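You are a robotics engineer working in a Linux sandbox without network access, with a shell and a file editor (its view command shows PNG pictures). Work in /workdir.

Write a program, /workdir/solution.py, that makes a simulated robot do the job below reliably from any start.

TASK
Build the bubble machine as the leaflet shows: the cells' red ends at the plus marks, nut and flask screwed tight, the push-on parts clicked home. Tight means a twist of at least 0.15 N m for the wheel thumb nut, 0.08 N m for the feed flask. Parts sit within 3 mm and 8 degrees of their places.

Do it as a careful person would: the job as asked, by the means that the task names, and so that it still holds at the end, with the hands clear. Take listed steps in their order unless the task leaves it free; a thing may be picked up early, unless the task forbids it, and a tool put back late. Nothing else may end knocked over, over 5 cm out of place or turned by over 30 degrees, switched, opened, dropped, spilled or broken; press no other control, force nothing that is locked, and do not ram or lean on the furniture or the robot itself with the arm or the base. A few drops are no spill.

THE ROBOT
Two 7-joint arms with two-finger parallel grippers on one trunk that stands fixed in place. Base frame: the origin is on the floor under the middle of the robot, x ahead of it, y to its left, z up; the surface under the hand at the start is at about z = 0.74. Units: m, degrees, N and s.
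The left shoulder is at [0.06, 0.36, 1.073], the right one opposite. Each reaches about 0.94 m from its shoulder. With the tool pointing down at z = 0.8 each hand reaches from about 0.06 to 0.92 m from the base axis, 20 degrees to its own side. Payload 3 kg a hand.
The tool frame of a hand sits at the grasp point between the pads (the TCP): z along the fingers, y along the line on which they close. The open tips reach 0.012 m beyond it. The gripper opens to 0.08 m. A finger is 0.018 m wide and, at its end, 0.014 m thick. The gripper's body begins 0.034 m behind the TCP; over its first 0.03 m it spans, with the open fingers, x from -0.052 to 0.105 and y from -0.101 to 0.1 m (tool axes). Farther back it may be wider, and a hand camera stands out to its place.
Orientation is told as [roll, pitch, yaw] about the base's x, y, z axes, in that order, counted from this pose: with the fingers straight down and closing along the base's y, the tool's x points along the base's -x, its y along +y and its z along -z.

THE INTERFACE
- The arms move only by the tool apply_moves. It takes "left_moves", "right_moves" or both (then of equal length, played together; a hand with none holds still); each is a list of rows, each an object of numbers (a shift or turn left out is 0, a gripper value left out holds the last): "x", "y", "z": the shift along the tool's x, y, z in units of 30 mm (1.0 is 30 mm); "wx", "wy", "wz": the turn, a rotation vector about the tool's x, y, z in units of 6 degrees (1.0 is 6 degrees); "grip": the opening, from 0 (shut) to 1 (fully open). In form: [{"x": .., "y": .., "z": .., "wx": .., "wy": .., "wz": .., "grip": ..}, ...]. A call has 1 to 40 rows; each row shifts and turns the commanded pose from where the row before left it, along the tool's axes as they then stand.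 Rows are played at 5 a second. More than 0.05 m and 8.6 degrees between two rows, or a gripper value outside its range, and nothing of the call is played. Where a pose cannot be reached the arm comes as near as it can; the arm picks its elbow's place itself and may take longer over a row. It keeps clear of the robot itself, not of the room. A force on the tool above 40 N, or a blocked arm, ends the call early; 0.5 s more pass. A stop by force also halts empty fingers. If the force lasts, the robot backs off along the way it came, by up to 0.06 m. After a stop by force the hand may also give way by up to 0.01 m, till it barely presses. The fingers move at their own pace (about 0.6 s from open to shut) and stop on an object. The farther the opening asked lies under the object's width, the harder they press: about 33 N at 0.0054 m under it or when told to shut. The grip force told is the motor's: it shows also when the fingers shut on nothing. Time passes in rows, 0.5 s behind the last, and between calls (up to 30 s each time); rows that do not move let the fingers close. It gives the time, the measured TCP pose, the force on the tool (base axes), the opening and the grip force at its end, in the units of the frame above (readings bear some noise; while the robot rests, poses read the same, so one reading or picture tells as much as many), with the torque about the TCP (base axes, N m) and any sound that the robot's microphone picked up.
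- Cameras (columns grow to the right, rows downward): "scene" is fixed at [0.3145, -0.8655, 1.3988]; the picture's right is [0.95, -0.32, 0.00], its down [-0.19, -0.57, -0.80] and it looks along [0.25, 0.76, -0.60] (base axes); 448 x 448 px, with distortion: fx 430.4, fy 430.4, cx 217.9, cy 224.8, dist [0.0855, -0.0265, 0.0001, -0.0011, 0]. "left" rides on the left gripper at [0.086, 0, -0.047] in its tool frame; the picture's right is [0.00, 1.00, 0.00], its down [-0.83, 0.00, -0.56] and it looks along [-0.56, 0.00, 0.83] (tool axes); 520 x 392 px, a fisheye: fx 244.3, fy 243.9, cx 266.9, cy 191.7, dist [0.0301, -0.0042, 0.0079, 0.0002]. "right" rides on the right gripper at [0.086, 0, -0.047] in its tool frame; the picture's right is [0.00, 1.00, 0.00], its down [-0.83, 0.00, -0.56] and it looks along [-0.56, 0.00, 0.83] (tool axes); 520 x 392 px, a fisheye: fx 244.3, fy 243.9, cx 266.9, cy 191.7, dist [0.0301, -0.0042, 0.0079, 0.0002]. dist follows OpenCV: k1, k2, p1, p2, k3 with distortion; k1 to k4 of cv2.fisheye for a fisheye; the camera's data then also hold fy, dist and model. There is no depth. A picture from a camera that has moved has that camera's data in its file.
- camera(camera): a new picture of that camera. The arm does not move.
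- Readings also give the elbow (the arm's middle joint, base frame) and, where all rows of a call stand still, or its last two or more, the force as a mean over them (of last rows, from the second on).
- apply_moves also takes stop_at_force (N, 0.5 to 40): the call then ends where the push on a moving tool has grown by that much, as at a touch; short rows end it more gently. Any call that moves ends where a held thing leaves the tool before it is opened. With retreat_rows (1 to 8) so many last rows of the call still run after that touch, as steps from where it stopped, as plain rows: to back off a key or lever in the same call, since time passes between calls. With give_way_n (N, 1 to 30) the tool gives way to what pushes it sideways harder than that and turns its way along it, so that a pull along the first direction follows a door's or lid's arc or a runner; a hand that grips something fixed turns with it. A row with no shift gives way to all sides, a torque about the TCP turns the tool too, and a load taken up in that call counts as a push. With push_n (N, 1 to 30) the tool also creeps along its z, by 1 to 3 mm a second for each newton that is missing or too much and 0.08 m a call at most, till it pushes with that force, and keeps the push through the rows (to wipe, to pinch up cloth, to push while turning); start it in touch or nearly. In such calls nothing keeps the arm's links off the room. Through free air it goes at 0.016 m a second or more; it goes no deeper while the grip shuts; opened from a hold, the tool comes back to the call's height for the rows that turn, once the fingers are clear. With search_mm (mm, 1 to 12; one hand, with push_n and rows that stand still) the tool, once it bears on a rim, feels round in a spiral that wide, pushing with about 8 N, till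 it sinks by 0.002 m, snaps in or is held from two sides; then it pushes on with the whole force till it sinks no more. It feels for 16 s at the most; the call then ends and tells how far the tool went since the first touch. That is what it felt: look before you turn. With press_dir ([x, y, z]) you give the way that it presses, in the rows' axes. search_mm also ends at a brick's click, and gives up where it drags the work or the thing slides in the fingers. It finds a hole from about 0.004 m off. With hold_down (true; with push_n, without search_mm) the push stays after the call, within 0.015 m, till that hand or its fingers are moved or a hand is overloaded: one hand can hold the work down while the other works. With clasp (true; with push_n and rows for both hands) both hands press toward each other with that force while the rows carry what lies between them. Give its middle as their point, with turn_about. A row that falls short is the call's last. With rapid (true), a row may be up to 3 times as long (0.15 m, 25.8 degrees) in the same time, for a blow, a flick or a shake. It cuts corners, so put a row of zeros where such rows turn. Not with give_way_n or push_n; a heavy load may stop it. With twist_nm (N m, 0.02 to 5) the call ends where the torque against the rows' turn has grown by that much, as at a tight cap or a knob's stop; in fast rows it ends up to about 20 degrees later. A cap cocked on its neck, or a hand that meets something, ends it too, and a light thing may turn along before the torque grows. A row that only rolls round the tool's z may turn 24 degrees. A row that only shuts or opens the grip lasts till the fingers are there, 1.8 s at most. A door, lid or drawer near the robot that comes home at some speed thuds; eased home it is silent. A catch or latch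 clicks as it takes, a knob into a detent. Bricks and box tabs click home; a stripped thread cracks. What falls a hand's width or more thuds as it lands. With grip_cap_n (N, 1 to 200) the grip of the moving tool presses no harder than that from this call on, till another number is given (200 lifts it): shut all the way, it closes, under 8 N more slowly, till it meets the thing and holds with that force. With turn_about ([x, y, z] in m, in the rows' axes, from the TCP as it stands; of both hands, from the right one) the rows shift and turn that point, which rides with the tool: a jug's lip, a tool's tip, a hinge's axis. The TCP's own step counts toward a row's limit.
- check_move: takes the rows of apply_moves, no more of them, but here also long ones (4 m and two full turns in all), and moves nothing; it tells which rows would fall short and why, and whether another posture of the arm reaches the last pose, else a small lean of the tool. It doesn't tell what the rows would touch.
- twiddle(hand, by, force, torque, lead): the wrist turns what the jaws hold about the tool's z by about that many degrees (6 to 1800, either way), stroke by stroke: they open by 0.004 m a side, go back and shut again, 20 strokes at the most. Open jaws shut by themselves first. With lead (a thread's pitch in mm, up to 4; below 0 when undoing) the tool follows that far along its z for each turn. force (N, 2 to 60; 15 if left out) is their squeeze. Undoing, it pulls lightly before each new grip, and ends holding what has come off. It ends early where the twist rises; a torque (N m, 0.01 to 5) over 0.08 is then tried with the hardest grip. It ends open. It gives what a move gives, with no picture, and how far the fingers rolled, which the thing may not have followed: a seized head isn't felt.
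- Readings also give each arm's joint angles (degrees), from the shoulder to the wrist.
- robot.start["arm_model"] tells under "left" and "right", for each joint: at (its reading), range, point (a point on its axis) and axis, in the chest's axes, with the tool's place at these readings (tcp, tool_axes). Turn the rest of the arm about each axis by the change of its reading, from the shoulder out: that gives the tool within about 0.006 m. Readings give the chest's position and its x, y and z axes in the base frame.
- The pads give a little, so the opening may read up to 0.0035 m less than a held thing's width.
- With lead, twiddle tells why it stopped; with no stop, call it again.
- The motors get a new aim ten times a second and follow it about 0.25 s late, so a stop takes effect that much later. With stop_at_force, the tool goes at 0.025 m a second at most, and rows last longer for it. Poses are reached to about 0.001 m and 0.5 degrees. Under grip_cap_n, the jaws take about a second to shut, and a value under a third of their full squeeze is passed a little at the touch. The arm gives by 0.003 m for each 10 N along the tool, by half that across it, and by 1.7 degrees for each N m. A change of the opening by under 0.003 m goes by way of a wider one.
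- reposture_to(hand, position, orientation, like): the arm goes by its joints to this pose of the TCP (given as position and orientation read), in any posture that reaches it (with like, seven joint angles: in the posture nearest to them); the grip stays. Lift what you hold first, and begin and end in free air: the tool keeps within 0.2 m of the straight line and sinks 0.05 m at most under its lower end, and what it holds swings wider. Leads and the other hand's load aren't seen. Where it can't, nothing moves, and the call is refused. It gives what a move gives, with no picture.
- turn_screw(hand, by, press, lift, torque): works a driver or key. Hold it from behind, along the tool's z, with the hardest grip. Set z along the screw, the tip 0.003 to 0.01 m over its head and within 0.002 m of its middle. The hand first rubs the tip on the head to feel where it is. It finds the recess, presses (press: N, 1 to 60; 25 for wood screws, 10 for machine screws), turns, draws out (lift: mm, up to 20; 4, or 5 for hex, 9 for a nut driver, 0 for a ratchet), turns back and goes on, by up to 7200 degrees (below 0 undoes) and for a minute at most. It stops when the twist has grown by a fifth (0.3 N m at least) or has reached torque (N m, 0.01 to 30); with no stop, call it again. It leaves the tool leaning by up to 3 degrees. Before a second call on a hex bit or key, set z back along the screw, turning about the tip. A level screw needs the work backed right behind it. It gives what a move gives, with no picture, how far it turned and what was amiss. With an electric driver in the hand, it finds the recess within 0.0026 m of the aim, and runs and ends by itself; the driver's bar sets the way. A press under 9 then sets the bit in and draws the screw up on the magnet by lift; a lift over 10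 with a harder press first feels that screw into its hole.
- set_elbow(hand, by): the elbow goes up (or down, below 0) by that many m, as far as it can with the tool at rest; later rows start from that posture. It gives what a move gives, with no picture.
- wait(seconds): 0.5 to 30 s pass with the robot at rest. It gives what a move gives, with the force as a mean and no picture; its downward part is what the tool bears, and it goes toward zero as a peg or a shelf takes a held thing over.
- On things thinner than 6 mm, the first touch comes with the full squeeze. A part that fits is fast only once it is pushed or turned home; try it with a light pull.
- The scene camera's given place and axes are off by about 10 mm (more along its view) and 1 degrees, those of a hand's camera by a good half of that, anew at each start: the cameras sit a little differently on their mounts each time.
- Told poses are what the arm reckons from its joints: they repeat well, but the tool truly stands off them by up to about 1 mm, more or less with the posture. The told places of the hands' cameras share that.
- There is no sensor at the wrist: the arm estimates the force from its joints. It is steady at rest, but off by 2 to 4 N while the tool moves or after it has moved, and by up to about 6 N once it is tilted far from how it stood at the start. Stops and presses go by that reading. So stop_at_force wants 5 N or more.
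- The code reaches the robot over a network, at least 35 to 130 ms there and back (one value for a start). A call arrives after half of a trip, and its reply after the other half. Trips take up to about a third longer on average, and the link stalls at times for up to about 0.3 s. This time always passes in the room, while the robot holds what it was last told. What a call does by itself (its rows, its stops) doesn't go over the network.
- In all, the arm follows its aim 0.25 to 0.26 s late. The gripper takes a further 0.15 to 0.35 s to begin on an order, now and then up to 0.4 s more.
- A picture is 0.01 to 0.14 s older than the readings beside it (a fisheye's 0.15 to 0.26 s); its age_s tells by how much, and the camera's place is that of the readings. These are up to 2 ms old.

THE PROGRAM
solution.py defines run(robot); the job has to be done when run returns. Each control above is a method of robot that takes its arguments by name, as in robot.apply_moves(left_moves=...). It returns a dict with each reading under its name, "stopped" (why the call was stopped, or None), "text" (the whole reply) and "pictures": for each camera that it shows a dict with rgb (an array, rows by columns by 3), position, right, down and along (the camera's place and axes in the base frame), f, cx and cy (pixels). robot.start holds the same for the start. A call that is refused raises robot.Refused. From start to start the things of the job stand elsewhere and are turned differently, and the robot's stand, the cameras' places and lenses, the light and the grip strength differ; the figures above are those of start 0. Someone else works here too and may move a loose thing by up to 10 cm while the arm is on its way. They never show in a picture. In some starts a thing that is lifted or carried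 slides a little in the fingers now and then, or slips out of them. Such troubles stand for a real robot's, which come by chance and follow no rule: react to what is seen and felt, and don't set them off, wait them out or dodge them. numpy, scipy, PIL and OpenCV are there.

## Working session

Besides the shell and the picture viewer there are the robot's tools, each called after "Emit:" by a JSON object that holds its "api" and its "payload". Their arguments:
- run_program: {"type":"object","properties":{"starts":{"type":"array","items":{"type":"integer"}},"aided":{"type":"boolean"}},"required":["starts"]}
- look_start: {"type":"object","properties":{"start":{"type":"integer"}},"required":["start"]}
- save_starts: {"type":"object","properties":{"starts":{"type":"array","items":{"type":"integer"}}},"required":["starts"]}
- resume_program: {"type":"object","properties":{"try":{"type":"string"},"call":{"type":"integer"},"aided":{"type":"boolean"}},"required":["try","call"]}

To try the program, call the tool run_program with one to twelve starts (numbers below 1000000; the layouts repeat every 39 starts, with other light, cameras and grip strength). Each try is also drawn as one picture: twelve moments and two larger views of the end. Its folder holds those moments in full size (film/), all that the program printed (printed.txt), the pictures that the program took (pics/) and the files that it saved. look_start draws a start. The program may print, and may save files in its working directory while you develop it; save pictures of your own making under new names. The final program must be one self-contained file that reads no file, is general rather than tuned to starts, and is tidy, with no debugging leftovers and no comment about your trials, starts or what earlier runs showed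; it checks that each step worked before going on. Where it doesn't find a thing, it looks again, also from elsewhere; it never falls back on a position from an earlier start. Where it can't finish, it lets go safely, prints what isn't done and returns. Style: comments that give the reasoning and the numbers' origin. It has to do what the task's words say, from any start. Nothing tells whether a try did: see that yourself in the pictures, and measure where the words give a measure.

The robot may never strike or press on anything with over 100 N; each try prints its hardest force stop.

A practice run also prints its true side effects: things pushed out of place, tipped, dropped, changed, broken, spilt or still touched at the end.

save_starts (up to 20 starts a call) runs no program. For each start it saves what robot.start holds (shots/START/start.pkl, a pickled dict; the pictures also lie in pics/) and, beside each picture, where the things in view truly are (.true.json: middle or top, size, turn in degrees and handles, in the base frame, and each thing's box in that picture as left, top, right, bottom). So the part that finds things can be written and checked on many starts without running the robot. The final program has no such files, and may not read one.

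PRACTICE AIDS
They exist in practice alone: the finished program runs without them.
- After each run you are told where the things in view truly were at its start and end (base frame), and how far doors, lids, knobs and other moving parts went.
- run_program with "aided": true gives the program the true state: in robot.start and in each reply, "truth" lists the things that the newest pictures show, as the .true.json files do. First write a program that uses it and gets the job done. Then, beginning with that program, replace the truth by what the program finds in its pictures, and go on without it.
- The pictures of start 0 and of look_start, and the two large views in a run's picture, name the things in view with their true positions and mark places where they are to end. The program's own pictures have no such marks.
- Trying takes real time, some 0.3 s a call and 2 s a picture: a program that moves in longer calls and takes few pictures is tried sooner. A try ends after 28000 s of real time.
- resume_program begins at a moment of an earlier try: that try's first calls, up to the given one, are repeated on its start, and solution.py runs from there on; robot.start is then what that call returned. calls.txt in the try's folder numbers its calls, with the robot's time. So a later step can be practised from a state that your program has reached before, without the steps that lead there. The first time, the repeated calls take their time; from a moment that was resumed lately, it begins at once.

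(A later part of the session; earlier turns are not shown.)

```bash
cd /workdir; cat src/65_plan*
```

```text
# ---------------------------------------------------------------- planning

FINGERTIPS = 12.0           # mm beyond the TCP
# The plays, in mm, by which the fingers open wider than a part, best first: to take a part its place is known to a mm
# or two, to leave it exactly.
TAKING, LEAVING = (22, 14, 8), (14, 9, 5)
DETOUR = 10.0               # the cost of setting a part down on the way; the same as that of only 1.2 mm of room


def hand_boxes(width, opening):
    """The hand in mm as boxes that run back without end: x from and to, |y| from and to, and the foremost z.

    The fingers' boxes cover their way from the opening to the width of what they close on.
    """
    return np.array([(-9, 9, width / 2, opening / 2 + 14.5, FINGERTIPS), (-10, 10, width / 2, opening / 2 + 19, -7),
                     (-11, 11, width / 2, opening / 2 + 27, -13), (-23, 23, 0, 104, -34), (-32, 32, 0, 104, -66),
                     (-53, -23, 0, 17, -44), (23, 70, 0, 8, -62), (68, 105, 0, 17, -47), (-90, 90, 0, 90, -105)], float)


def room(tool, points, width=0.0, opening=FULL_OPENING):
    """How many mm the hand keeps from the points as it comes in along its own z; below 0 it would hit them."""
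    local = carry(inverse(tool), points) / MM
    local = local[(local[:, 2] < FINGERTIPS + 0.5) & (abs(local[:, :2]) < 150).all(axis=1)]
    x, y, z = local[:, :1], abs(local[:, 1:2]), local[:, 2:]
    x0, x1, y0, y1, z1 = hand_boxes(width, opening).T
    out = np.stack([np.maximum(x0 - x, x - x1), np.maximum(np.where(y0 > 0, y0, -99) - y, y - y1), z - z1])
    return float((np.linalg.norm(np.maximum(out, 0), axis=0) + np.minimum(out.max(axis=0), 0)).min(initial=45))


def over_table(tool, opening):
    """How many mm the hand's lowest corner is over the table."""
    corners = [(x, s * y, z) for x0, x1, _, y, z in hand_boxes(0, opening) for x in (x0, x1) for s in (-1, 1)]
    return (carry(tool, np.array(corners) * MM)[:, 2].min() - TABLE_Z) / MM


@dataclasses.dataclass
class Stop:
    """A pose of the tool where it takes or leaves a part, with the opening there and the loose parts in the way."""

    cost: float
    tool: np.ndarray
    opening: float = 0.0
    room: float = 0.0               # mm
    blockers: tuple = ()


@dataclasses.dataclass
class Grasp:
    """A way to hold a part, and how the part is set on the table from there."""

    hold: np.ndarray                # the part's pose in the tool's frame
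    width: float
    released: np.ndarray = None     # its pose over the origin as it is let go, which may lean,
    rest: np.ndarray = None         # and as it then comes to lie
    cost: float = 0.0


@dataclasses.dataclass
class Errand:
    """A way to carry a part: by which hand, how it is held, from where, and to which seat or place on the table."""

    hand: Hand
    part: Thing
    grasp: Grasp
    take: Stop
    leave: Stop
    number: int = None          # the seat's number in its step; None for the table

    @property
    def end(self):
        return self.leave.tool @ self.grasp.hold

    @property
    def cost(self):
        return self.take.cost + self.leave.cost + DETOUR * (self.number is None)

    @property
    def blockers(self):
        return self.take.blockers + self.leave.blockers


def by_cost(options):
    """The options that will do, cheapest first."""
    return sorted((option for option in options if option.cost < math.inf), key=lambda option: option.cost)


@functools.cache
def repeats(kind):
    """The turns about its own z that leave a part as it was. A cell's would roll the hand over, so it has none."""
    return np.array([upright(0, 0, 0, yaw) for yaw in range(0, 360, 360 if kind == "cell" else KINDS[kind].repeat or 15)])


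def usable(tool):
    """Whether the fingers close within 25 degrees of level, and the hand leans by no more than 62."""
    return abs(tool[2, 1]) < 0.42 and tool[2, 2] < -0.47


def grips_on(name):
    """The ways to take hold of a part from any side: (frame whose z points back along the hand, width, cost)."""
    kind, pitches = KINDS[name], np.arange(-180, 180, 7.5)
    if name == "cell":          # anywhere along it, or between its ends
        return ([(frame((0, 0, z * MM), turn("z", yaw) @ turn("y", pitch)), kind.width, abs(z - 25) / 10)
                 for z in (25, 12, 38) for yaw in kind.across for pitch in pitches]
                + [(frame((0, 0, 25 * MM), turn("y", -90) @ turn("z", yaw) @ turn("y", pitch)), 50, 1)
                   for yaw in (90, -90) for pitch in range(-30, 31, 15)])
    # The middle of what the pads hold lies 8 mm beyond the TCP. Square sockets can be taken lengthwise too.
    places = [(frame((0, 0, (kind.grip[2] - 8) * MM), turn("z", yaw)), kind.width, 0)
              for yaw in ((0, 90, 180, 270) if kind.repeat == 360 else kind.across)]
    places += [(frame((x * MM, 0, z * MM), turn("x", 90 * (axis == "z")) @ turn("z", yaw)), width, 1)
               for x, z, axis, width in kind.handles
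               for yaw in {(yaw + half) % 360 for yaw in kind.across for half in (0, 180)}]
    return [(place @ tipped((pitch, 0)), width, cost) for place, width, cost in places for pitch in pitches]


@functools.cache
def releases(name, across):
    """The ways to let a part go on the table with the fingers closed along one of its axes: (cost, released, rest).

    It may lean about that axis and fall to rest by itself. The share of its toppling angle that is allowed grows with
    that angle, since a tall part would swing over to its other side where a flat one just falls flat.
    """
    kind, shape, options = KINDS[name], SHAPES[name], []
    for (rank, (lean, roll)), half in itertools.product(enumerate(kind.rests), (0, 180)):
        rest = resting(name, (lean, roll + half), 0, 0, 0)
        if half and kind.repeat not in (0, 180) or abs(rest[2, :3] @ across) > 0.2:
            continue
        options.append((2 * DETOUR * rank, rest, rest))
        for side in (-1, 1):
            poses = [rest @ nudge(np.r_[0, 0, 0, side * math.radians(angle) * np.array(across)]) for angle in range(91)]
            # It falls back for as long as leaning lifts its middle; the first 5 degrees pass over the model's bumps.
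            heights = [np.mean(z) - np.min(z) for z in (carry(pose, shape.skin)[:, 2] for pose in poses)]
            topples = 5 + np.argmax(np.diff(heights[5:], append=0) < 0)
            for angle in range(topples ** 2 // 90, 3, -7):
                released = raised(poses[angle], TABLE_Z - carry(poses[angle], shape.skin)[:, 2].min())
                options.append((2 * DETOUR * rank + 1 + angle / 15, released, rest))
    return sorted(options, key=lambda option: option[0])


@functools.cache
def relay_grasps(name):
    """All the grasps from which a part can be set on the table. The deeper it lies in the fingers, the better."""
    grasps, points = [], np.vstack([SHAPES[name].skin, SHAPES[name].crease_points])
    for (grip, width, cost), back in itertools.product(grips_on(name), (0, 3, 6, 8, 10, 12)):
        tool = backed(grip @ frame(axes=HAND_DOWN), back * MM)
        # The fingers must meet nothing wider, even if they go in 1.5 mm too far.
        if room(backed(tool, -1.5 * MM), points, width + 4, width + TAKING[-1]) > 0.5:
            for more, released, rest in releases(name, tuple(grip[:3, 1].round(6))):
                if usable(released @ tool) and over_table(released @ tool, width + LEAVING[-1]) > 1:
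                    grasps.append(Grasp(inverse(tool), width, released, rest, cost + more + (back / 7) ** 3))
                    break
    return by_cost(grasps)


class Planner:
    """Finds the ways to carry one part among the other things, in the end to one of its numbered seats."""

    def __init__(self, hands, bench, part, seats=None, foresee=False):
        """With foresee, the machine is taken to be built as far as it will be at the part's turn."""
        self.hands, self.bench, self.part, self.kind = hands, bench, part, KINDS[part.kind]
        self.machine = bench.machine(part.kind)
        self.others = self.survey(bench.things([part]))
        seats = seats or dict(enumerate(ghost.pose for ghost in self.machine if ghost.kind == part.kind))
        # The ways to finish: by which hand, with which grasp, at which Stop and seat. The hand is upright then.
        self.endings, rest = [], resting(part.kind, self.kind.rests[0], 0, 0, 0)
        for hand, yaw, number in itertools.product(hands, self.kind.across, seats):
            tool = frame(np.array(self.kind.grip) * MM, rest[:3, :3].T @ turn("z", yaw) @ HAND_DOWN)
            grasp = Grasp(inverse(tool), self.kind.width, rest, rest)
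            leave = self.best_stop(hand, seats[number], grasp, LEAVING)
            if leave.cost < math.inf:
                self.endings.append((hand, grasp, leave, number))
        if foresee:
            self.others += self.survey(self.machine)

    @staticmethod
    def survey(things):
        return [(thing, thing.middle, carry(thing.pose, thing.shape.skin)) for thing in things]

    def rate(self, hand, tool, width, plays):
        """A pose as a Stop with the best of the plays. Its cost grows as the room shrinks to what things are known to."""
        strain, best = hand.strain(tool), Stop(math.inf, tool)
        # What has gone wrong once is tried another way, if there is one.
        strain += DETOUR / 2 * sum(off < 8 * MM and turned < 25 for off, turned in
                                   (gap(tool, failure) for failure in self.bench.failures))
        near = [(thing, points) for thing, middle, points in self.others
                if np.linalg.norm(middle - tool[:3, 3]) < 0.2 + thing.shape.radius]
        for rank, play in enumerate(plays):
            opening = min(width + play, FULL_OPENING)
            if strain + rank < best.cost and over_table(tool, opening) > 1:
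                rooms = {thing: room(tool, points, width, opening) for thing, points in near}
                blockers = tuple(thing for thing in rooms if thing.loose and rooms[thing] < 2)
                free = min((rooms[thing] for thing in rooms if thing not in blockers), default=45)
                cost = strain + rank + 12 / free + DETOUR * len(blockers) if free > 0.8 else math.inf
                if cost < best.cost:
                    best = Stop(cost, tool, opening, free, blockers)
        return best

    def tools(self, pose, grasp):
        """The tool's poses for a grasp on the part, with that turned in any way that leaves it the same."""
        return [tool for tool in pose @ repeats(self.part.kind) @ inverse(grasp.hold) if usable(tool)]

    def best_stop(self, hand, pose, grasp, plays):
        stops = by_cost(self.rate(hand, tool, grasp.width, plays) for tool in self.tools(pose, grasp))
        return stops[0] if stops else Stop(math.inf, pose @ inverse(grasp.hold))

    def mountings(self):
        """The errands that take the part straight to a seat."""
        for hand, grasp, leave, number in self.endings:
            yield Errand(hand, self.part, grasp, self.best_stop(hand, self.part.pose, grasp, TAKING), leave, number)

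    def spots(self, hand, count=8):
        """The best (cost, point) to set the part down: with room and table round it, in reach now and at its turn.

        The hand's body passes over what is lower than 44 mm, and needs 115 mm beside what is taller.
        """
        top, radius = self.bench.top, self.part.shape.radius
        cloud = np.concatenate([points for _, _, points in self.others + self.survey(self.machine)])
        tall = cloud[(cloud[:, 2] > TABLE_Z + 0.044) | (self.part.shape.high[2] > 0.051)]
        near, near_tall = (KDTree(points[:, :2]).query(top[:, :2])[0] for points in (cloud, tall))
        out = {one: np.linalg.norm((top - SHOULDERS[one.side])[:, :2], axis=1) for one in self.hands}
        far = np.maximum(out[hand], np.min([out[one] for one, *_ in self.endings or [(hand,)]], axis=0))
        way = np.linalg.norm(top - self.part.middle, axis=1)
        costs = (100 * np.maximum(0, radius + 0.04 - near) + 60 * np.maximum(0, 0.115 - near_tall)
                 + 100 * np.maximum(0, far - 0.75) + 50 * np.maximum(0, 0.12 - self.bench.inside) + 2 * way)
        costs[(near < radius + 0.012) | (way < 0.05)] = math.inf
        while count and costs.min() < math.inf:
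            point, count = top[costs.argmin()], count - 1
            yield costs.min(), point
            costs[np.linalg.norm(top - point, axis=1) < 0.05] = math.inf

    def sequels(self, rest):
        """The ways to take the part up again from a rest over the origin: (cost of what follows, hand, tool's pose)."""
        relays = ((2 * DETOUR + grasp.cost, hand, tool) for grasp in relay_grasps(self.part.kind)
                  for tool in self.tools(rest, grasp) if over_table(tool, grasp.width + TAKING[-1]) > 1
                  for hand in self.hands)
        return [*((leave.cost, hand, tool) for hand, grasp, leave, _ in self.endings for tool in self.tools(rest, grasp)),
                *itertools.islice(relays, 16)]

    def set_downs(self, hand, grasp, take):
        """The errands that set the part down at a free spot from one grasp."""
        sequels = self.sequels(grasp.rest)
        for (cost, (x, y, _)), yaw in itertools.product(self.spots(hand), range(0, 360, 30)):
            place = upright(x, y, 0, yaw)
            leave = self.rate(hand, place @ grasp.released @ inverse(grasp.hold), grasp.width, LEAVING)
            if leave.cost < math.inf:
                leave.cost += cost + min([20 * DETOUR, *(more + one.strain(place @ tool) for more, one, tool in sequels)])
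                yield Errand(hand, self.part, grasp, take, leave)

    def relays(self, count=4):
        """The errands that set the part down elsewhere, from each hand's best few grasps."""
        for hand in self.hands:
            takes = []
            for grasp in relay_grasps(self.part.kind):
                if len(takes) >= count and takes[count - 1][0].cost < grasp.cost + 2:
                    break
                take = self.best_stop(hand, self.part.pose, grasp, TAKING)
                if take.cost < math.inf:
                    take.cost += grasp.cost + (180 - lean_of(take.tool)) / 25
                    takes = sorted([*takes, (take, grasp)], key=lambda entry: entry[0].cost)
            for take, grasp in takes[:count]:
                yield from self.set_downs(hand, grasp, take)


def first_free(errands, hands, bench):
    """The cheapest errand with nothing in its way, or one that clears the way for it; None if there is neither."""
    clearings = {}
    for errand in by_cost(errands):
        if not errand.blockers:
            return errand
        for blocker in errand.blockers:
            if blocker not in clearings:
                clearings[blocker] = by_cost(e for e in Planner(hands, bench, blocker).relays() if not e.blockers)
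            if clearings[blocker]:
                return clearings[blocker][0]
    return None


def next_errand(hands, bench, parts, seats=None):
    """What to do next to get one of some like parts onto one of some seats, or else just elsewhere; or None.

    A part that lies too far out or on its side is first set down elsewhere, and so is one that stands in the way.
    """
    planners = [Planner(hands, bench, part, seats) for part in parts if part.pose is not None]
    errands = by_cost(errand for planner in planners if seats for errand in planner.mountings())
    if all(errand.take.cost > DETOUR for errand in errands):
        errands += [errand for planner in planners for errand in planner.relays()]
    return first_free(errands, hands, bench)


def in_shadow(hands, bench):
    """The parts that lie so near the machine that no hand could take them at their turn, when it has grown."""
    wheel_row = carry(bench.base.pose, np.array([(x, WHEEL_ROW, 0) for x in (MOTOR_AT, 0, POST_AT)]) * MM)
    return [part for part in bench.things()
            if part.loose and np.linalg.norm(wheel_row - part.middle, axis=1).min() < 0.22
            and not by_cost(Planner(hands, bench, part, foresee=True).mountings())]
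```

```bash
cd /workdir; cat src/70_fitter*
```

```text
# ---------------------------------------------------------------- getting about and looking

class Scout:
    """The robot at its bench, as far as it travels and looks for things."""

    def __init__(self, robot):
        readings = dict(robot.start)
        self.robot, self.bench = robot, Bench()
        self.hands = [Hand(robot, side, readings) for side in ("right", "left")]

    def route(self, hand, goal):
        """A line of poses from straight over the hand to straight over a goal that clears all things by 20 mm.

        A part is carried as low as that allows, so that it can't fall far. An empty hand stays over the tallest loose
        part, wherever that may have been put.
        """
        line, points = [hand.aim, *hand.path([hand.aim, goal], 0.015, 6, ease=False)], self.bench.cloud()
        tree, ends = KDTree(np.vstack([points, [9, 9, 9]])), [hand.aim[2, 3], goal[2, 3]]

        def at(pose, height):
            return hand.within_reach(raised(pose, height - pose[2, 3]), 5 * MM)

        def clear(pose):
            # room() looks no farther than the fingertips, so it is asked 25 mm lower as well.
            rooms = [room(pose, points), room(raised(pose, -25 * MM), points) + 15, over_table(pose, FULL_OPENING)]
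            if hand.part:
                skin = carry(pose @ hand.hold, hand.part.shape.skin[::3])
                rooms += [tree.query(skin)[0].min() / MM, (skin[:, 2].min() - TABLE_Z) / MM]
            return min(rooms) > 20

        heights = np.linspace(*np.maximum(ends, TABLE_Z + 0.12), len(line))
        if hand.part:
            heights = np.r_[ends[0], np.full(len(line) - 2, min(ends)), ends[1]]
        for i, pose in enumerate(line):
            while heights[i] < 1.1 and not clear(at(pose, heights[i])):
                heights[i] += 0.01
        # It goes up once and down once, by ramps of 45 degrees that begin a step early.
        heights = np.minimum(np.maximum.accumulate(heights), np.maximum.accumulate(heights[::-1])[::-1])
        apart = abs(np.subtract.outer(*[np.arange(len(line))] * 2)) * np.linalg.norm((goal - hand.aim)[:2, 3]) / len(line)
        heights = (heights - np.maximum(apart - 0.02, 0)).max(axis=1)
        return [at(pose, height) for pose, height in zip(line, heights)]

    def rest(self, hand):
        """Takes a hand high up to its own side, where it is out of the other's way."""
        pose = tool_pose((0.36, 0.56 * SIDES[hand.side], 1.06), 0)
        if gap(hand.aim, pose)[0] > 0.02:
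            line = self.route(hand, pose)
            hand.move(line[0], line, pose)

    def go(self, hand, goal, opening=None):
        """Travels to a pose. Among the things it comes down slowly, feeling for one that has been put in its way."""
        for other in self.hands:
            if other is not hand:
                self.rest(other)
        for _ in range(2):
            line = self.route(hand, goal)
            low = goal[2, 3] < min(TABLE_Z + 0.17, line[-1][2, 3] - 5 * MM)
            reply = hand.move(line[0], line, *([] if low else [goal]), pace=STEADY if hand.part else BRISK, opening=opening)
            if not reply["stopped"]:
                hand.raise_elbow()
                if low and gap(hand.pose, line[-1])[0] < 4 * MM:
                    reply = hand.move(goal, pace=STEADY, stop_at_force=1.5 * TOUCH)
            if reply["stopped"]:
                raise Trouble(f"the {hand.side} hand was {reply['stopped']}")
            if gap(hand.pose, goal)[0] < 4 * MM:
                return
            note("  short", gap(hand.pose, goal)[0] / MM, extra(reply), hand.read("joint angles"))  # dev
        raise Trouble(f"the {hand.side} hand couldn't reach its goal")

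    def look_at(self, point, height=0.25, wrist=0.0, pitch=0.0, hand=None):
        """A view of a point from a camera about so high over it, or from as near as the hand may go."""
        hand = hand or self.hands[int(point[1] > 0)]
        axes = tool_pose((0, 0, 0), hand.easy_yaw(np.array(point)) + SIDES[hand.side] * wrist, pitch)
        # The clear part of the picture has its middle 25 degrees from the tool's z.
        sight = axes[:3, :3] @ turn("y", -25) @ UP
        eye = np.array([*point, TABLE_Z][:3]) + sight * height / sight[2]
        pose = shifted(axes, eye - carry(axes, CAMERA_MOUNT[:3, 3]))
        pose[0, 3] = max(pose[0, 3], 0.3)           # clear of the robot's trunk
        points = self.bench.cloud()
        while room(raised(hand.within_reach(pose), -30 * MM), points) < 30:
            pose = raised(pose, 0.02)
        self.go(hand, hand.within_reach(pose), FULL_OPENING)
        return hand.look()

    def survey(self):
        """Finds the base, calibrates both cameras on it, and finds the leaflet and the parts."""
        bench = self.bench
        views = [View(self.robot.start["pictures"][hand.side], hand.lens, hand.pose, hand.opening * MM)
                 for hand in self.hands]
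        for point in ((0.62, -0.05), (0.5, -0.25), (0.5, 0.15), (0.8, -0.1)):
            views.append(self.look_at(point, 0.4, 0, hand=self.hands[0]))
            bench.base.pose = find_plate(views)
            if bench.base.pose is not None:
                break
        else:
            raise Trouble("the base wasn't found")
        bench.leaflet.pose = find_leaflet(views, bench.base.pose)
        for hand in self.hands:
            views += self.calibrate_camera(hand)
            for x, y in ((0.15, 0.2), (0.15, 0.42), (-0.1, 0.42), (-0.1, 0.2)):
                views.append(self.look_at(bench.base.pose[:2, 3] + (x, SIDES[hand.side] * y), 0.27, 45, hand=hand))
        bench.leaflet.pose = find_leaflet(views, bench.base.pose)
        bench.chart_top(views)
        bench.search(views)

    def calibrate_camera(self, hand):
        """Looks at the base from four sides to find how the camera sits on the hand, and returns the views."""
        base = self.bench.base
        for _ in range(3):
            views = [self.look_at(base.pose[:2, 3], height, wrist, pitch, hand)
                     for height, wrist, pitch in ((0.22, -65, 0), (0.2, 0, 15), (0.26, 45, -15), (0.22, 95, 0))]
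            pose = find_plate(views[1:2])
            pose, _ = calibrate(views, SHAPES["plate"], base.pose if pose is None else pose, (16, 12, 8, 5, 3, 2))
            pose, agreed = calibrate(views, base.shape, right_way_round(views, pose), (4, 3, 2, 2, 2))
            note("calibrated", hand.side, agreed, pose[:3, 3] / MM, yaw_of(pose), twist_of(hand.lens.error) / MM)  # dev
            if agreed > 0.6:
                base.pose = pose
                return views
            hand.lens.error = np.eye(4)
            pose = find_plate(views[-1:])
            base.pose = base.pose if pose is None else pose
        raise Trouble(f"the {hand.side} camera couldn't be calibrated")

    def find_base(self):
        """Finds the base again after it has been moved, with all that is mounted on it."""
        bench, base = self.bench, self.bench.base
        for wrist in (0, 80, -60):
            views = [self.look_at(base.middle[:2], 0.33, wrist + more) for more in (0, 40)]
            flat = upright(*base.pose[:2, 3], TABLE_Z, yaw_of(base.pose))
            pose = match(views, SHAPES["plate"], [flat @ upright(0, 0, 0, yaw) for yaw in range(-45, 46, 3)], 0.12)[1]
            before = base.pose
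            bench.place(base, fit(views, SHAPES["plate"], pose, FLAT, reaches=(8, 5, 3, 2))[0])
            if bench.measure_base(views[-1]):
                base.last_seen = None
                return
            bench.place(base, before)
        raise Trouble("the base wasn't found again")

    def look_round(self, point, wrists, height=0.25, pitch=0.0):
        """Views of a point from several sides, as far as a hand gets there; things that have gone are noticed."""
        views = []
        for wrist in wrists:
            try:
                views.append(self.look_at(point, height, wrist, pitch))
                self.bench.notice(views[-1])
            except Trouble as trouble:
                print(f"{trouble}; looking from elsewhere")
        return views

    def look_closely(self, point):
        """Views of a point from close by and all round."""
        return self.look_round(point, (-110, 0, 110), 0.13, -12)

    def find(self, part, needed):
        """Looks for a part round where it was last seen, and all over the table if it is needed now."""
        last, views = part.last_seen, []
        rounds = [] if last is None else [(last, [(last[:2], wrists)]) for wrists in ((-50, 70), (10, -110, 120))]
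        if needed:
            tour = ((0.35, 0.15, 100), (0.35, 0.5, -30), (0.6, 0.58, 100), (0.85, 0.4, -30), (0.85, 0.1, 100), (0.6, 0.3, -30))
            rounds += [(None, [((x, side * y), (wrist,)) for x, y, wrist in tour]) for side in (-1, 1)]
        for near, lookouts in rounds:
            views += [view for point, wrists in lookouts for view in self.look_round(point, wrists)]
            spot = self.bench.locate(part, views, near) if views else None
            if spot is not None and len(close := self.look_closely(spot)) > 1:
                self.bench.identify(part, close, spot)
                views += close
            if part.pose is not None:
                return
        part.last_seen = None


# ---------------------------------------------------------------- the work

class Fitter(Scout):
    """The robot at its bench, as it takes parts and mounts them."""

    def check_hold(self, hand, view):
        """Measures how the held part lies in the fingers, and returns whether the view shows that clearly.

        A slide along the fingers looks much like a shift toward the camera, so it is believed only where it is large.
        """
        shape, others, held, axes = hand.part.shape, self.bench.bodies(), view.tool @ hand.hold, view.tool[:3, :3]
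        pose, agreed = max((fit([view], shape, shifted(held, slide * MM * axes[:, 2]), ALL_SIX, others,
                                (5, 3, 2, 2, 2, 2), axes, ((2 * MM, 0.3 * MM, 3 * MM), (0.005, 0.05, 0.05)))
                            for slide in (0, 3, 6)), key=lambda found: evidence([view], shape, found[0], others))
        slide = (carry(pose, shape.middle) - carry(held, shape.middle)) @ axes[:, 2]
        swing = math.degrees(twist_of(pose @ inverse(held))[3:] @ axes[:, 1])
        if abs(slide) < 1.2 * MM and abs(swing) < 1.5:
            pose, agreed = fit([view], shape, held, ALL_SIX, others, (5, 3, 2, 2), axes,
                               ((2 * MM, 0.3 * MM, 0.4 * MM), (0.005, 0.01, 0.05)))
        note("  hold", agreed, slide / MM, swing, twist_of(inverse(view.tool) @ pose @ inverse(hand.hold)) / MM, hand.opening)  # dev
        if agreed > 0.3:
            hand.hold = inverse(view.tool) @ pose
        return agreed > 0.3

    def take(self, errand):
        """Looks at a part from close by and grips it; or returns False, where things lie otherwise than planned."""
        hand, part, grasp, bench = errand.hand, errand.part, errand.grasp, self.bench
        planned = part.pose
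        behind = max(0.045, 0.03 - carry(grasp.hold, part.shape.crease_points)[:, 2].min())
        self.go(hand, backed(errand.take.tool, behind), errand.take.opening)
        view = hand.look()
        merit, pose = bench.measure(part, [view], [planned], 0.012)
        note("  hover", merit, misfit(part.kind, pose, planned))  # dev
        if merit < 0.45:
            part.lose()
            raise Trouble(f"{part} isn't where it was")
        part.pose = pose
        off, turned = misfit(part.kind, pose, planned)
        if bench.notice(view) or np.linalg.norm(off) > min(5, errand.take.room) or turned > 8:
            return False
        alike = min(pose @ repeats(part.kind), key=lambda same: gap(same, planned)[1])
        tool = (alike if KINDS[part.kind].repeat else pose) @ inverse(planned) @ errand.take.tool
        part.lose()
        hand.move(backed(tool, behind - 0.01), pace=GENTLE)
        if hand.feel(tool)["stopped"] and gap(hand.pose, tool)[0] > 2.5 * MM:
            raise Trouble(f"the fingers met something on their way down to {part}")
        hand.play([hand.aim], 0.0, grip_cap_n=KINDS[part.kind].squeeze)
        note("  grip", hand.opening, hand.read("grasp_force"), twist_of(inverse(tool) @ hand.pose) / MM)  # dev
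        # The pads give by up to 3.5 mm, and foam by some more.
        if not max(1, grasp.width - 5) < hand.opening < grasp.width + 1.5:
            hand.play([hand.aim], errand.take.opening)
            raise Trouble(f"the fingers didn't close on {part}")
        # Closing fingers bring the part to their middle and square to their pads.
        hand.part, hand.width = part, hand.opening
        hand.hold = shifted(grasp.hold, (inverse(hand.pose) @ tool)[:3, 3] * (1, 0, 1))
        arm_drop(hand)  # dev
        return True

    def lift(self, hand):
        """Lifts the held part gently, out of the rack, the stand or a socket."""
        reply = hand.move(raised(hand.aim, 25 * MM), pace=2 * GENTLE)
        if reply["stopped"]:
            raise Trouble(f"the {hand.side} hand was {reply['stopped']}")

    def let_go(self, hand, opening):
        """Opens the fingers and draws them back."""
        hand.part = None
        hand.play([hand.aim], opening)
        hand.move(backed(hand.aim, 0.045), pace=STEADY)

    def set_down(self, errand):
        """Sets the held part down on the table, by feel."""
        hand, part = errand.hand, errand.part
        self.lift(hand)
        self.go(hand, raised(errand.end @ inverse(hand.hold), 0.03))
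        view = hand.look()
        self.bench.notice(view, hand.load)
        clear = self.check_hold(hand, view)
        hand.feel(raised(errand.end @ inverse(hand.hold), -5 * MM))
        height = (hand.pose @ hand.hold - errand.end)[2, 3]
        note("  set down", (hand.pose @ hand.hold - errand.end)[:3, 3] / MM)  # dev
        part.pose = errand.end
        if errand.grasp.released is not errand.grasp.rest or not clear or abs(height) > 2.5 * MM:
            part.lose()
        self.let_go(hand, errand.leave.opening)

    def line_up(self, hand, parent, seat):
        """Brings the held part over its seat and measures both there."""
        bench, over = self.bench, (KINDS[hand.part.kind].depth + 14) * MM
        self.lift(hand)
        self.go(hand, raised(parent.pose @ seat @ inverse(hand.hold), over))
        view = hand.look()
        if not bench.measure_base(view, hand.load):
            bench.base.last_seen = bench.base.middle
            raise Trouble("the base isn't where it was")
        if not self.check_hold(hand, view):
            raise Trouble(f"{hand.part} has turned in the fingers")
        if parent is not bench.base:
            bench.measure_mounted(parent, view, hand.load)

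    def slide_home(self, hand, goal):
        """Lowers the held part into its seat and returns whether it went home; a screwed one only meets its thread."""
        kind = KINDS[hand.part.kind]

        def home():
            return (hand.pose - goal)[2, 3] / MM < (kind.depth - 4 if kind.torque else 2.5)

        def clicked(reply):
            note("   ", (hand.pose - goal)[:3, 3] / MM, hand.read("force"), extra(reply)[:70])  # dev
            return kind.snaps and ("snap" in reply["text"] or "click" in reply["text"])

        if hand.aim[2, 3] > goal[2, 3] + (kind.depth + 8) * MM:
            hand.move(raised(goal, (kind.depth + 8) * MM), raised(goal, (kind.depth + 4) * MM), pace=GENTLE)
        done = clicked(hand.feel(raised(goal, -3 * MM)))
        if kind.snaps and not done:
            done = clicked(hand.press(14))
        if not done and not home():
            done = clicked(hand.press(14 if kind.snaps else 8, search_mm=3))
        if kind.snaps and not done:
            done = clicked(hand.press(25))
        return done or home()

    def screw_tight(self, hand, goal):
        """Turns the held nut or flask down its thread. One that binds before half the way is undone and held again."""
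        part, kind, rolled = hand.part, KINDS[hand.part.kind], 0
        to_go = 360 * (hand.pose - goal)[2, 3] / MM / kind.lead
        to_go *= dev_undo(part)  # dev
        hand.part = None            # the thread holds it from here on
        for _ in range(5):
            reply = hand.call("twiddle", hand=hand.side, by=1800, lead=kind.lead, torque=kind.torque)
            hand.aim, rolled = hand.pose, rolled + reply["fingers rolled"]
            note("  twiddle", to_go, (hand.pose - goal)[:3, 3] / MM, hand.read("force"), hand.opening, extra(reply), hub_truth(hand))  # dev
            if reply["stopped"]:
                break
        if "torque asked" in str(reply["stopped"]) and rolled > to_go / 2:
            return True
        for _ in range(5):
            reply = hand.call("twiddle", hand=hand.side, by=-1800, lead=-kind.lead, torque=2 * kind.torque)
            hand.aim = hand.pose
            note("  undo", (hand.pose - goal)[:3, 3] / MM, hand.read("force"), hand.opening, extra(reply))  # dev
            if hand.opening < kind.width + 1.5:
                hand.part = part
                self.lift(hand)
                hand.unwind()
                return False
        raise Trouble(f"{part} turns neither tight nor loose")

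    def mount(self, errand):
        """Puts the held part on its seat, lets go and checks by a picture that it sits there."""
        hand, part, bench = errand.hand, errand.part, self.bench
        kind, (_, parent, _) = KINDS[part.kind], bench.open_step()
        seat = inverse(parent.pose) @ errand.end
        # One that has dropped into its seat may have caught there, so it isn't pulled out but only pushed home.
        off, turned = misfit(part.kind, hand.pose @ hand.hold, errand.end)
        in_seat = math.hypot(*off[:2]) < 2 and off[2] < kind.depth - 4 and turned < 6
        if in_seat:
            seat = min(seat @ repeats(part.kind), key=lambda same: gap(parent.pose @ same, hand.pose @ hand.hold)[1])
        for attempt in range(3):
            if attempt or not in_seat:
                self.line_up(hand, parent, seat)
            goal = parent.pose @ seat @ inverse(hand.hold)
            if self.slide_home(hand, goal) and (not kind.torque or self.screw_tight(hand, goal)):
                break
        else:
            raise Trouble(f"{part} wouldn't go home")
        part.parent, part.number = parent, errand.number
        bench.place(part, parent.pose @ seat)
        self.let_go(hand, errand.leave.opening)
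        if kind.torque:
            hand.unwind()
        view = hand.look()
        bench.measure_base(view)
        if parent is not bench.base:
            bench.measure_mounted(parent, view)
        if not bench.sits_right(part, [view]):
            self.inspect(part)

    def inspect(self, part):
        """Looks at a mounted part from three sides. If it isn't on its seat, it counts as loose again."""
        views = self.look_closely(part.middle)
        if views and not self.bench.sits_right(part, views):
            print(f"{part} doesn't sit right")
            note("UNMOUNT", part.kind)  # dev
            part.lose()

    def straighten_wheel(self):
        """Turns the free hub by a wand's socket till two of its pins lie along the base, as the leaflet shows."""
        bench, hub = self.bench, self.bench.named("hub")
        # The pads keep outside the nut's flange, which covers the inner third of the sockets.
        grasps = [Grasp(inverse(tool_pose((10 * MM, 0, 14 * MM), yaw)), KINDS["wand"].width) for yaw in (0, 180)]
        for _ in range(3):
            view = self.look_at(hub.middle, 0.155)
            if bench.measure_base(view):
                bench.measure_mounted(hub, view)
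            # The strokes that screw the nut on turn the hub back the other way, by about 2 degrees in all.
            turned = wrap(yaw_of(inverse(bench.base.pose) @ hub.pose) + 2, 60)
            note("wheel", turned, hub_truth(self.hands[0]))  # dev
            if abs(turned) < 2:
                return
            planners = [Planner(self.hands, bench, part) for part in bench.parts if part.kind == "wand"]
            stop, hand = min(((planner.best_stop(hand, planner.part.pose, grasp, LEAVING), hand)
                              for planner, hand, grasp in itertools.product(planners, self.hands, grasps)),
                             key=lambda option: option[0].cost)
            if stop.cost == math.inf:
                raise Trouble("no hand reaches the wheel")
            self.go(hand, backed(stop.tool, 0.03), stop.opening)
            if not hand.feel(stop.tool)["stopped"]:
                hand.play([hand.aim], 0.0, grip_cap_n=12)
                arc = [hub.pose @ upright(0, 0, 0, -share * turned) for share in np.linspace(0, 1, 5)[1:]]
                reply = hand.move(*(pose @ inverse(hub.pose) @ stop.tool for pose in arc), pace=MM, stop_at_force=TOUCH)
                note("  turned", extra(reply), hand.read("force"), hand.opening)  # dev
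                bench.place(hub, arc[-1])
            self.let_go(hand, stop.opening)

    def recover(self, errand):
        """After trouble: sets down a part that is still held, and lifts the hand clear."""
        hand = errand.hand
        for _ in range(2):
            try:
                hand.call("wait", seconds=1.0)
                hand.aim = hand.pose
                if hand.part:
                    planner = Planner(self.hands, self.bench, hand.part)
                    for aside in by_cost(planner.set_downs(hand, errand.grasp, errand.take)):
                        if not aside.leave.blockers:
                            return self.set_down(aside)
                break
            except Trouble as trouble:
                print(trouble)
                note("TROUBLE 2", trouble)  # dev
        self.free(hand)

    def free(self, hand):
        """Lifts a hand clear. What is still between its fingers is first set down on whatever is below."""
        hand.aim = hand.pose
        if hand.opening > 1 and hand.read("grasp_force") > 5:
            if hand.part:
                hand.part.lose(hand.pose[:3, 3])
            hand.part = None
            hand.feel(raised(hand.aim, TABLE_Z + FINGERTIPS * MM - hand.aim[2, 3]))
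            hand.play([hand.aim], hand.opening + LEAVING[1])
        hand.move(backed(hand.aim, 0.045), pace=STEADY)

    def carry_out(self, errand):
        """Runs an errand, and puts things in order again if it goes wrong."""
        note(errand.part.kind, "RELAY" if errand.number is None else "mount", errand.hand.side, errand.take.cost, errand.leave.cost, errand.take.opening, errand.leave.opening, errand.take.tool[:3, 3] / MM, errand.leave.tool[:3, 3] / MM, 180 - lean_of(errand.take.tool), 180 - lean_of(errand.leave.tool), errand.grasp.width, lean_of(errand.grasp.released), lean_of(errand.grasp.rest))  # dev
        stop = errand.take
        try:
            if self.take(errand):
                stop = errand.leave
                (self.set_down if errand.number is None else self.mount)(errand)
        except Trouble as trouble:
            print(f"{trouble}; trying again")
            self.bench.failures.append(stop.tool)
            note("TROUBLE", trouble)  # dev
            self.recover(errand)

    def choose_errand(self, kind, parent, seats, foresee):
        """The next errand of a step. Parts that lie on the machine go first, then those that it would grow over."""
        bench = self.bench
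        seats = {number: parent.pose @ seat for number, seat in seats.items()}
        for part in bench.strays() + (in_shadow(self.hands, bench) if foresee else []):
            errand = next_errand(self.hands, bench, [part], seats if part.kind == kind else None)
            if errand:
                return errand
        return next_errand(self.hands, bench, [part for part in bench.parts if part.kind == kind and part.loose], seats)

    def build(self):
        """Works through the leaflet's steps. Each part gets a few tries to spare for detours and mishaps."""
        bench, tries = self.bench, collections.Counter()
        while step := bench.open_step():
            kind, _, seats = step
            tries[kind, len(seats)] += 1
            if tries[kind, len(seats)] > 12:
                if dev_skip(bench, step): continue  # dev
                raise Trouble(f"{bench.named(kind)} couldn't be mounted")
            try:
                if bench.base.last_seen is not None:
                    self.find_base()
                for part in bench.parts:
                    if part.pose is None:
                        self.find(part, needed=part.kind == kind)
                if kind == "nut":
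                    self.straighten_wheel()
                # Gearbox and hub are where the machine grows higher and wider than the hand's body passes.
                errand = self.choose_errand(*step, foresee=kind in ("gearbox", "hub") and tries[kind, 1] < 6)
                if errand is None:
                    # What can't be taken as it is thought to lie gets another look.
                    tries[kind, len(seats)] += 3
                    note("NO ERRAND", kind)  # dev
                    for part in bench.things():
                        if part.kind == kind and part.loose:
                            part.lose()
                else:
                    self.carry_out(errand)
            except Trouble as trouble:
                print(f"{trouble}; trying again")
                note("TROUBLE 3", trouble)  # dev
                for hand in self.hands:
                    self.free(hand)
        dev_end(self)  # dev

    def leave(self):
        """Takes both hands out of the way, empty."""
        for hand in self.hands:
            with contextlib.suppress(Trouble, self.robot.Refused):
                self.free(hand)
                self.rest(hand)


def run(robot):
    robot = Recorder(robot)  # dev
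    fitter = Fitter(robot)
    try:
        fitter.survey()
        fitter.build()
    except (Trouble, robot.Refused) as trouble:
        print(f"Stopped: {trouble}")
    fitter.leave()
    undone = [KINDS[part.kind].name for part in fitter.bench.parts if part.loose]
    print(f"Not mounted: {', '.join(undone)}." if undone else "The bubble machine is built.")
```

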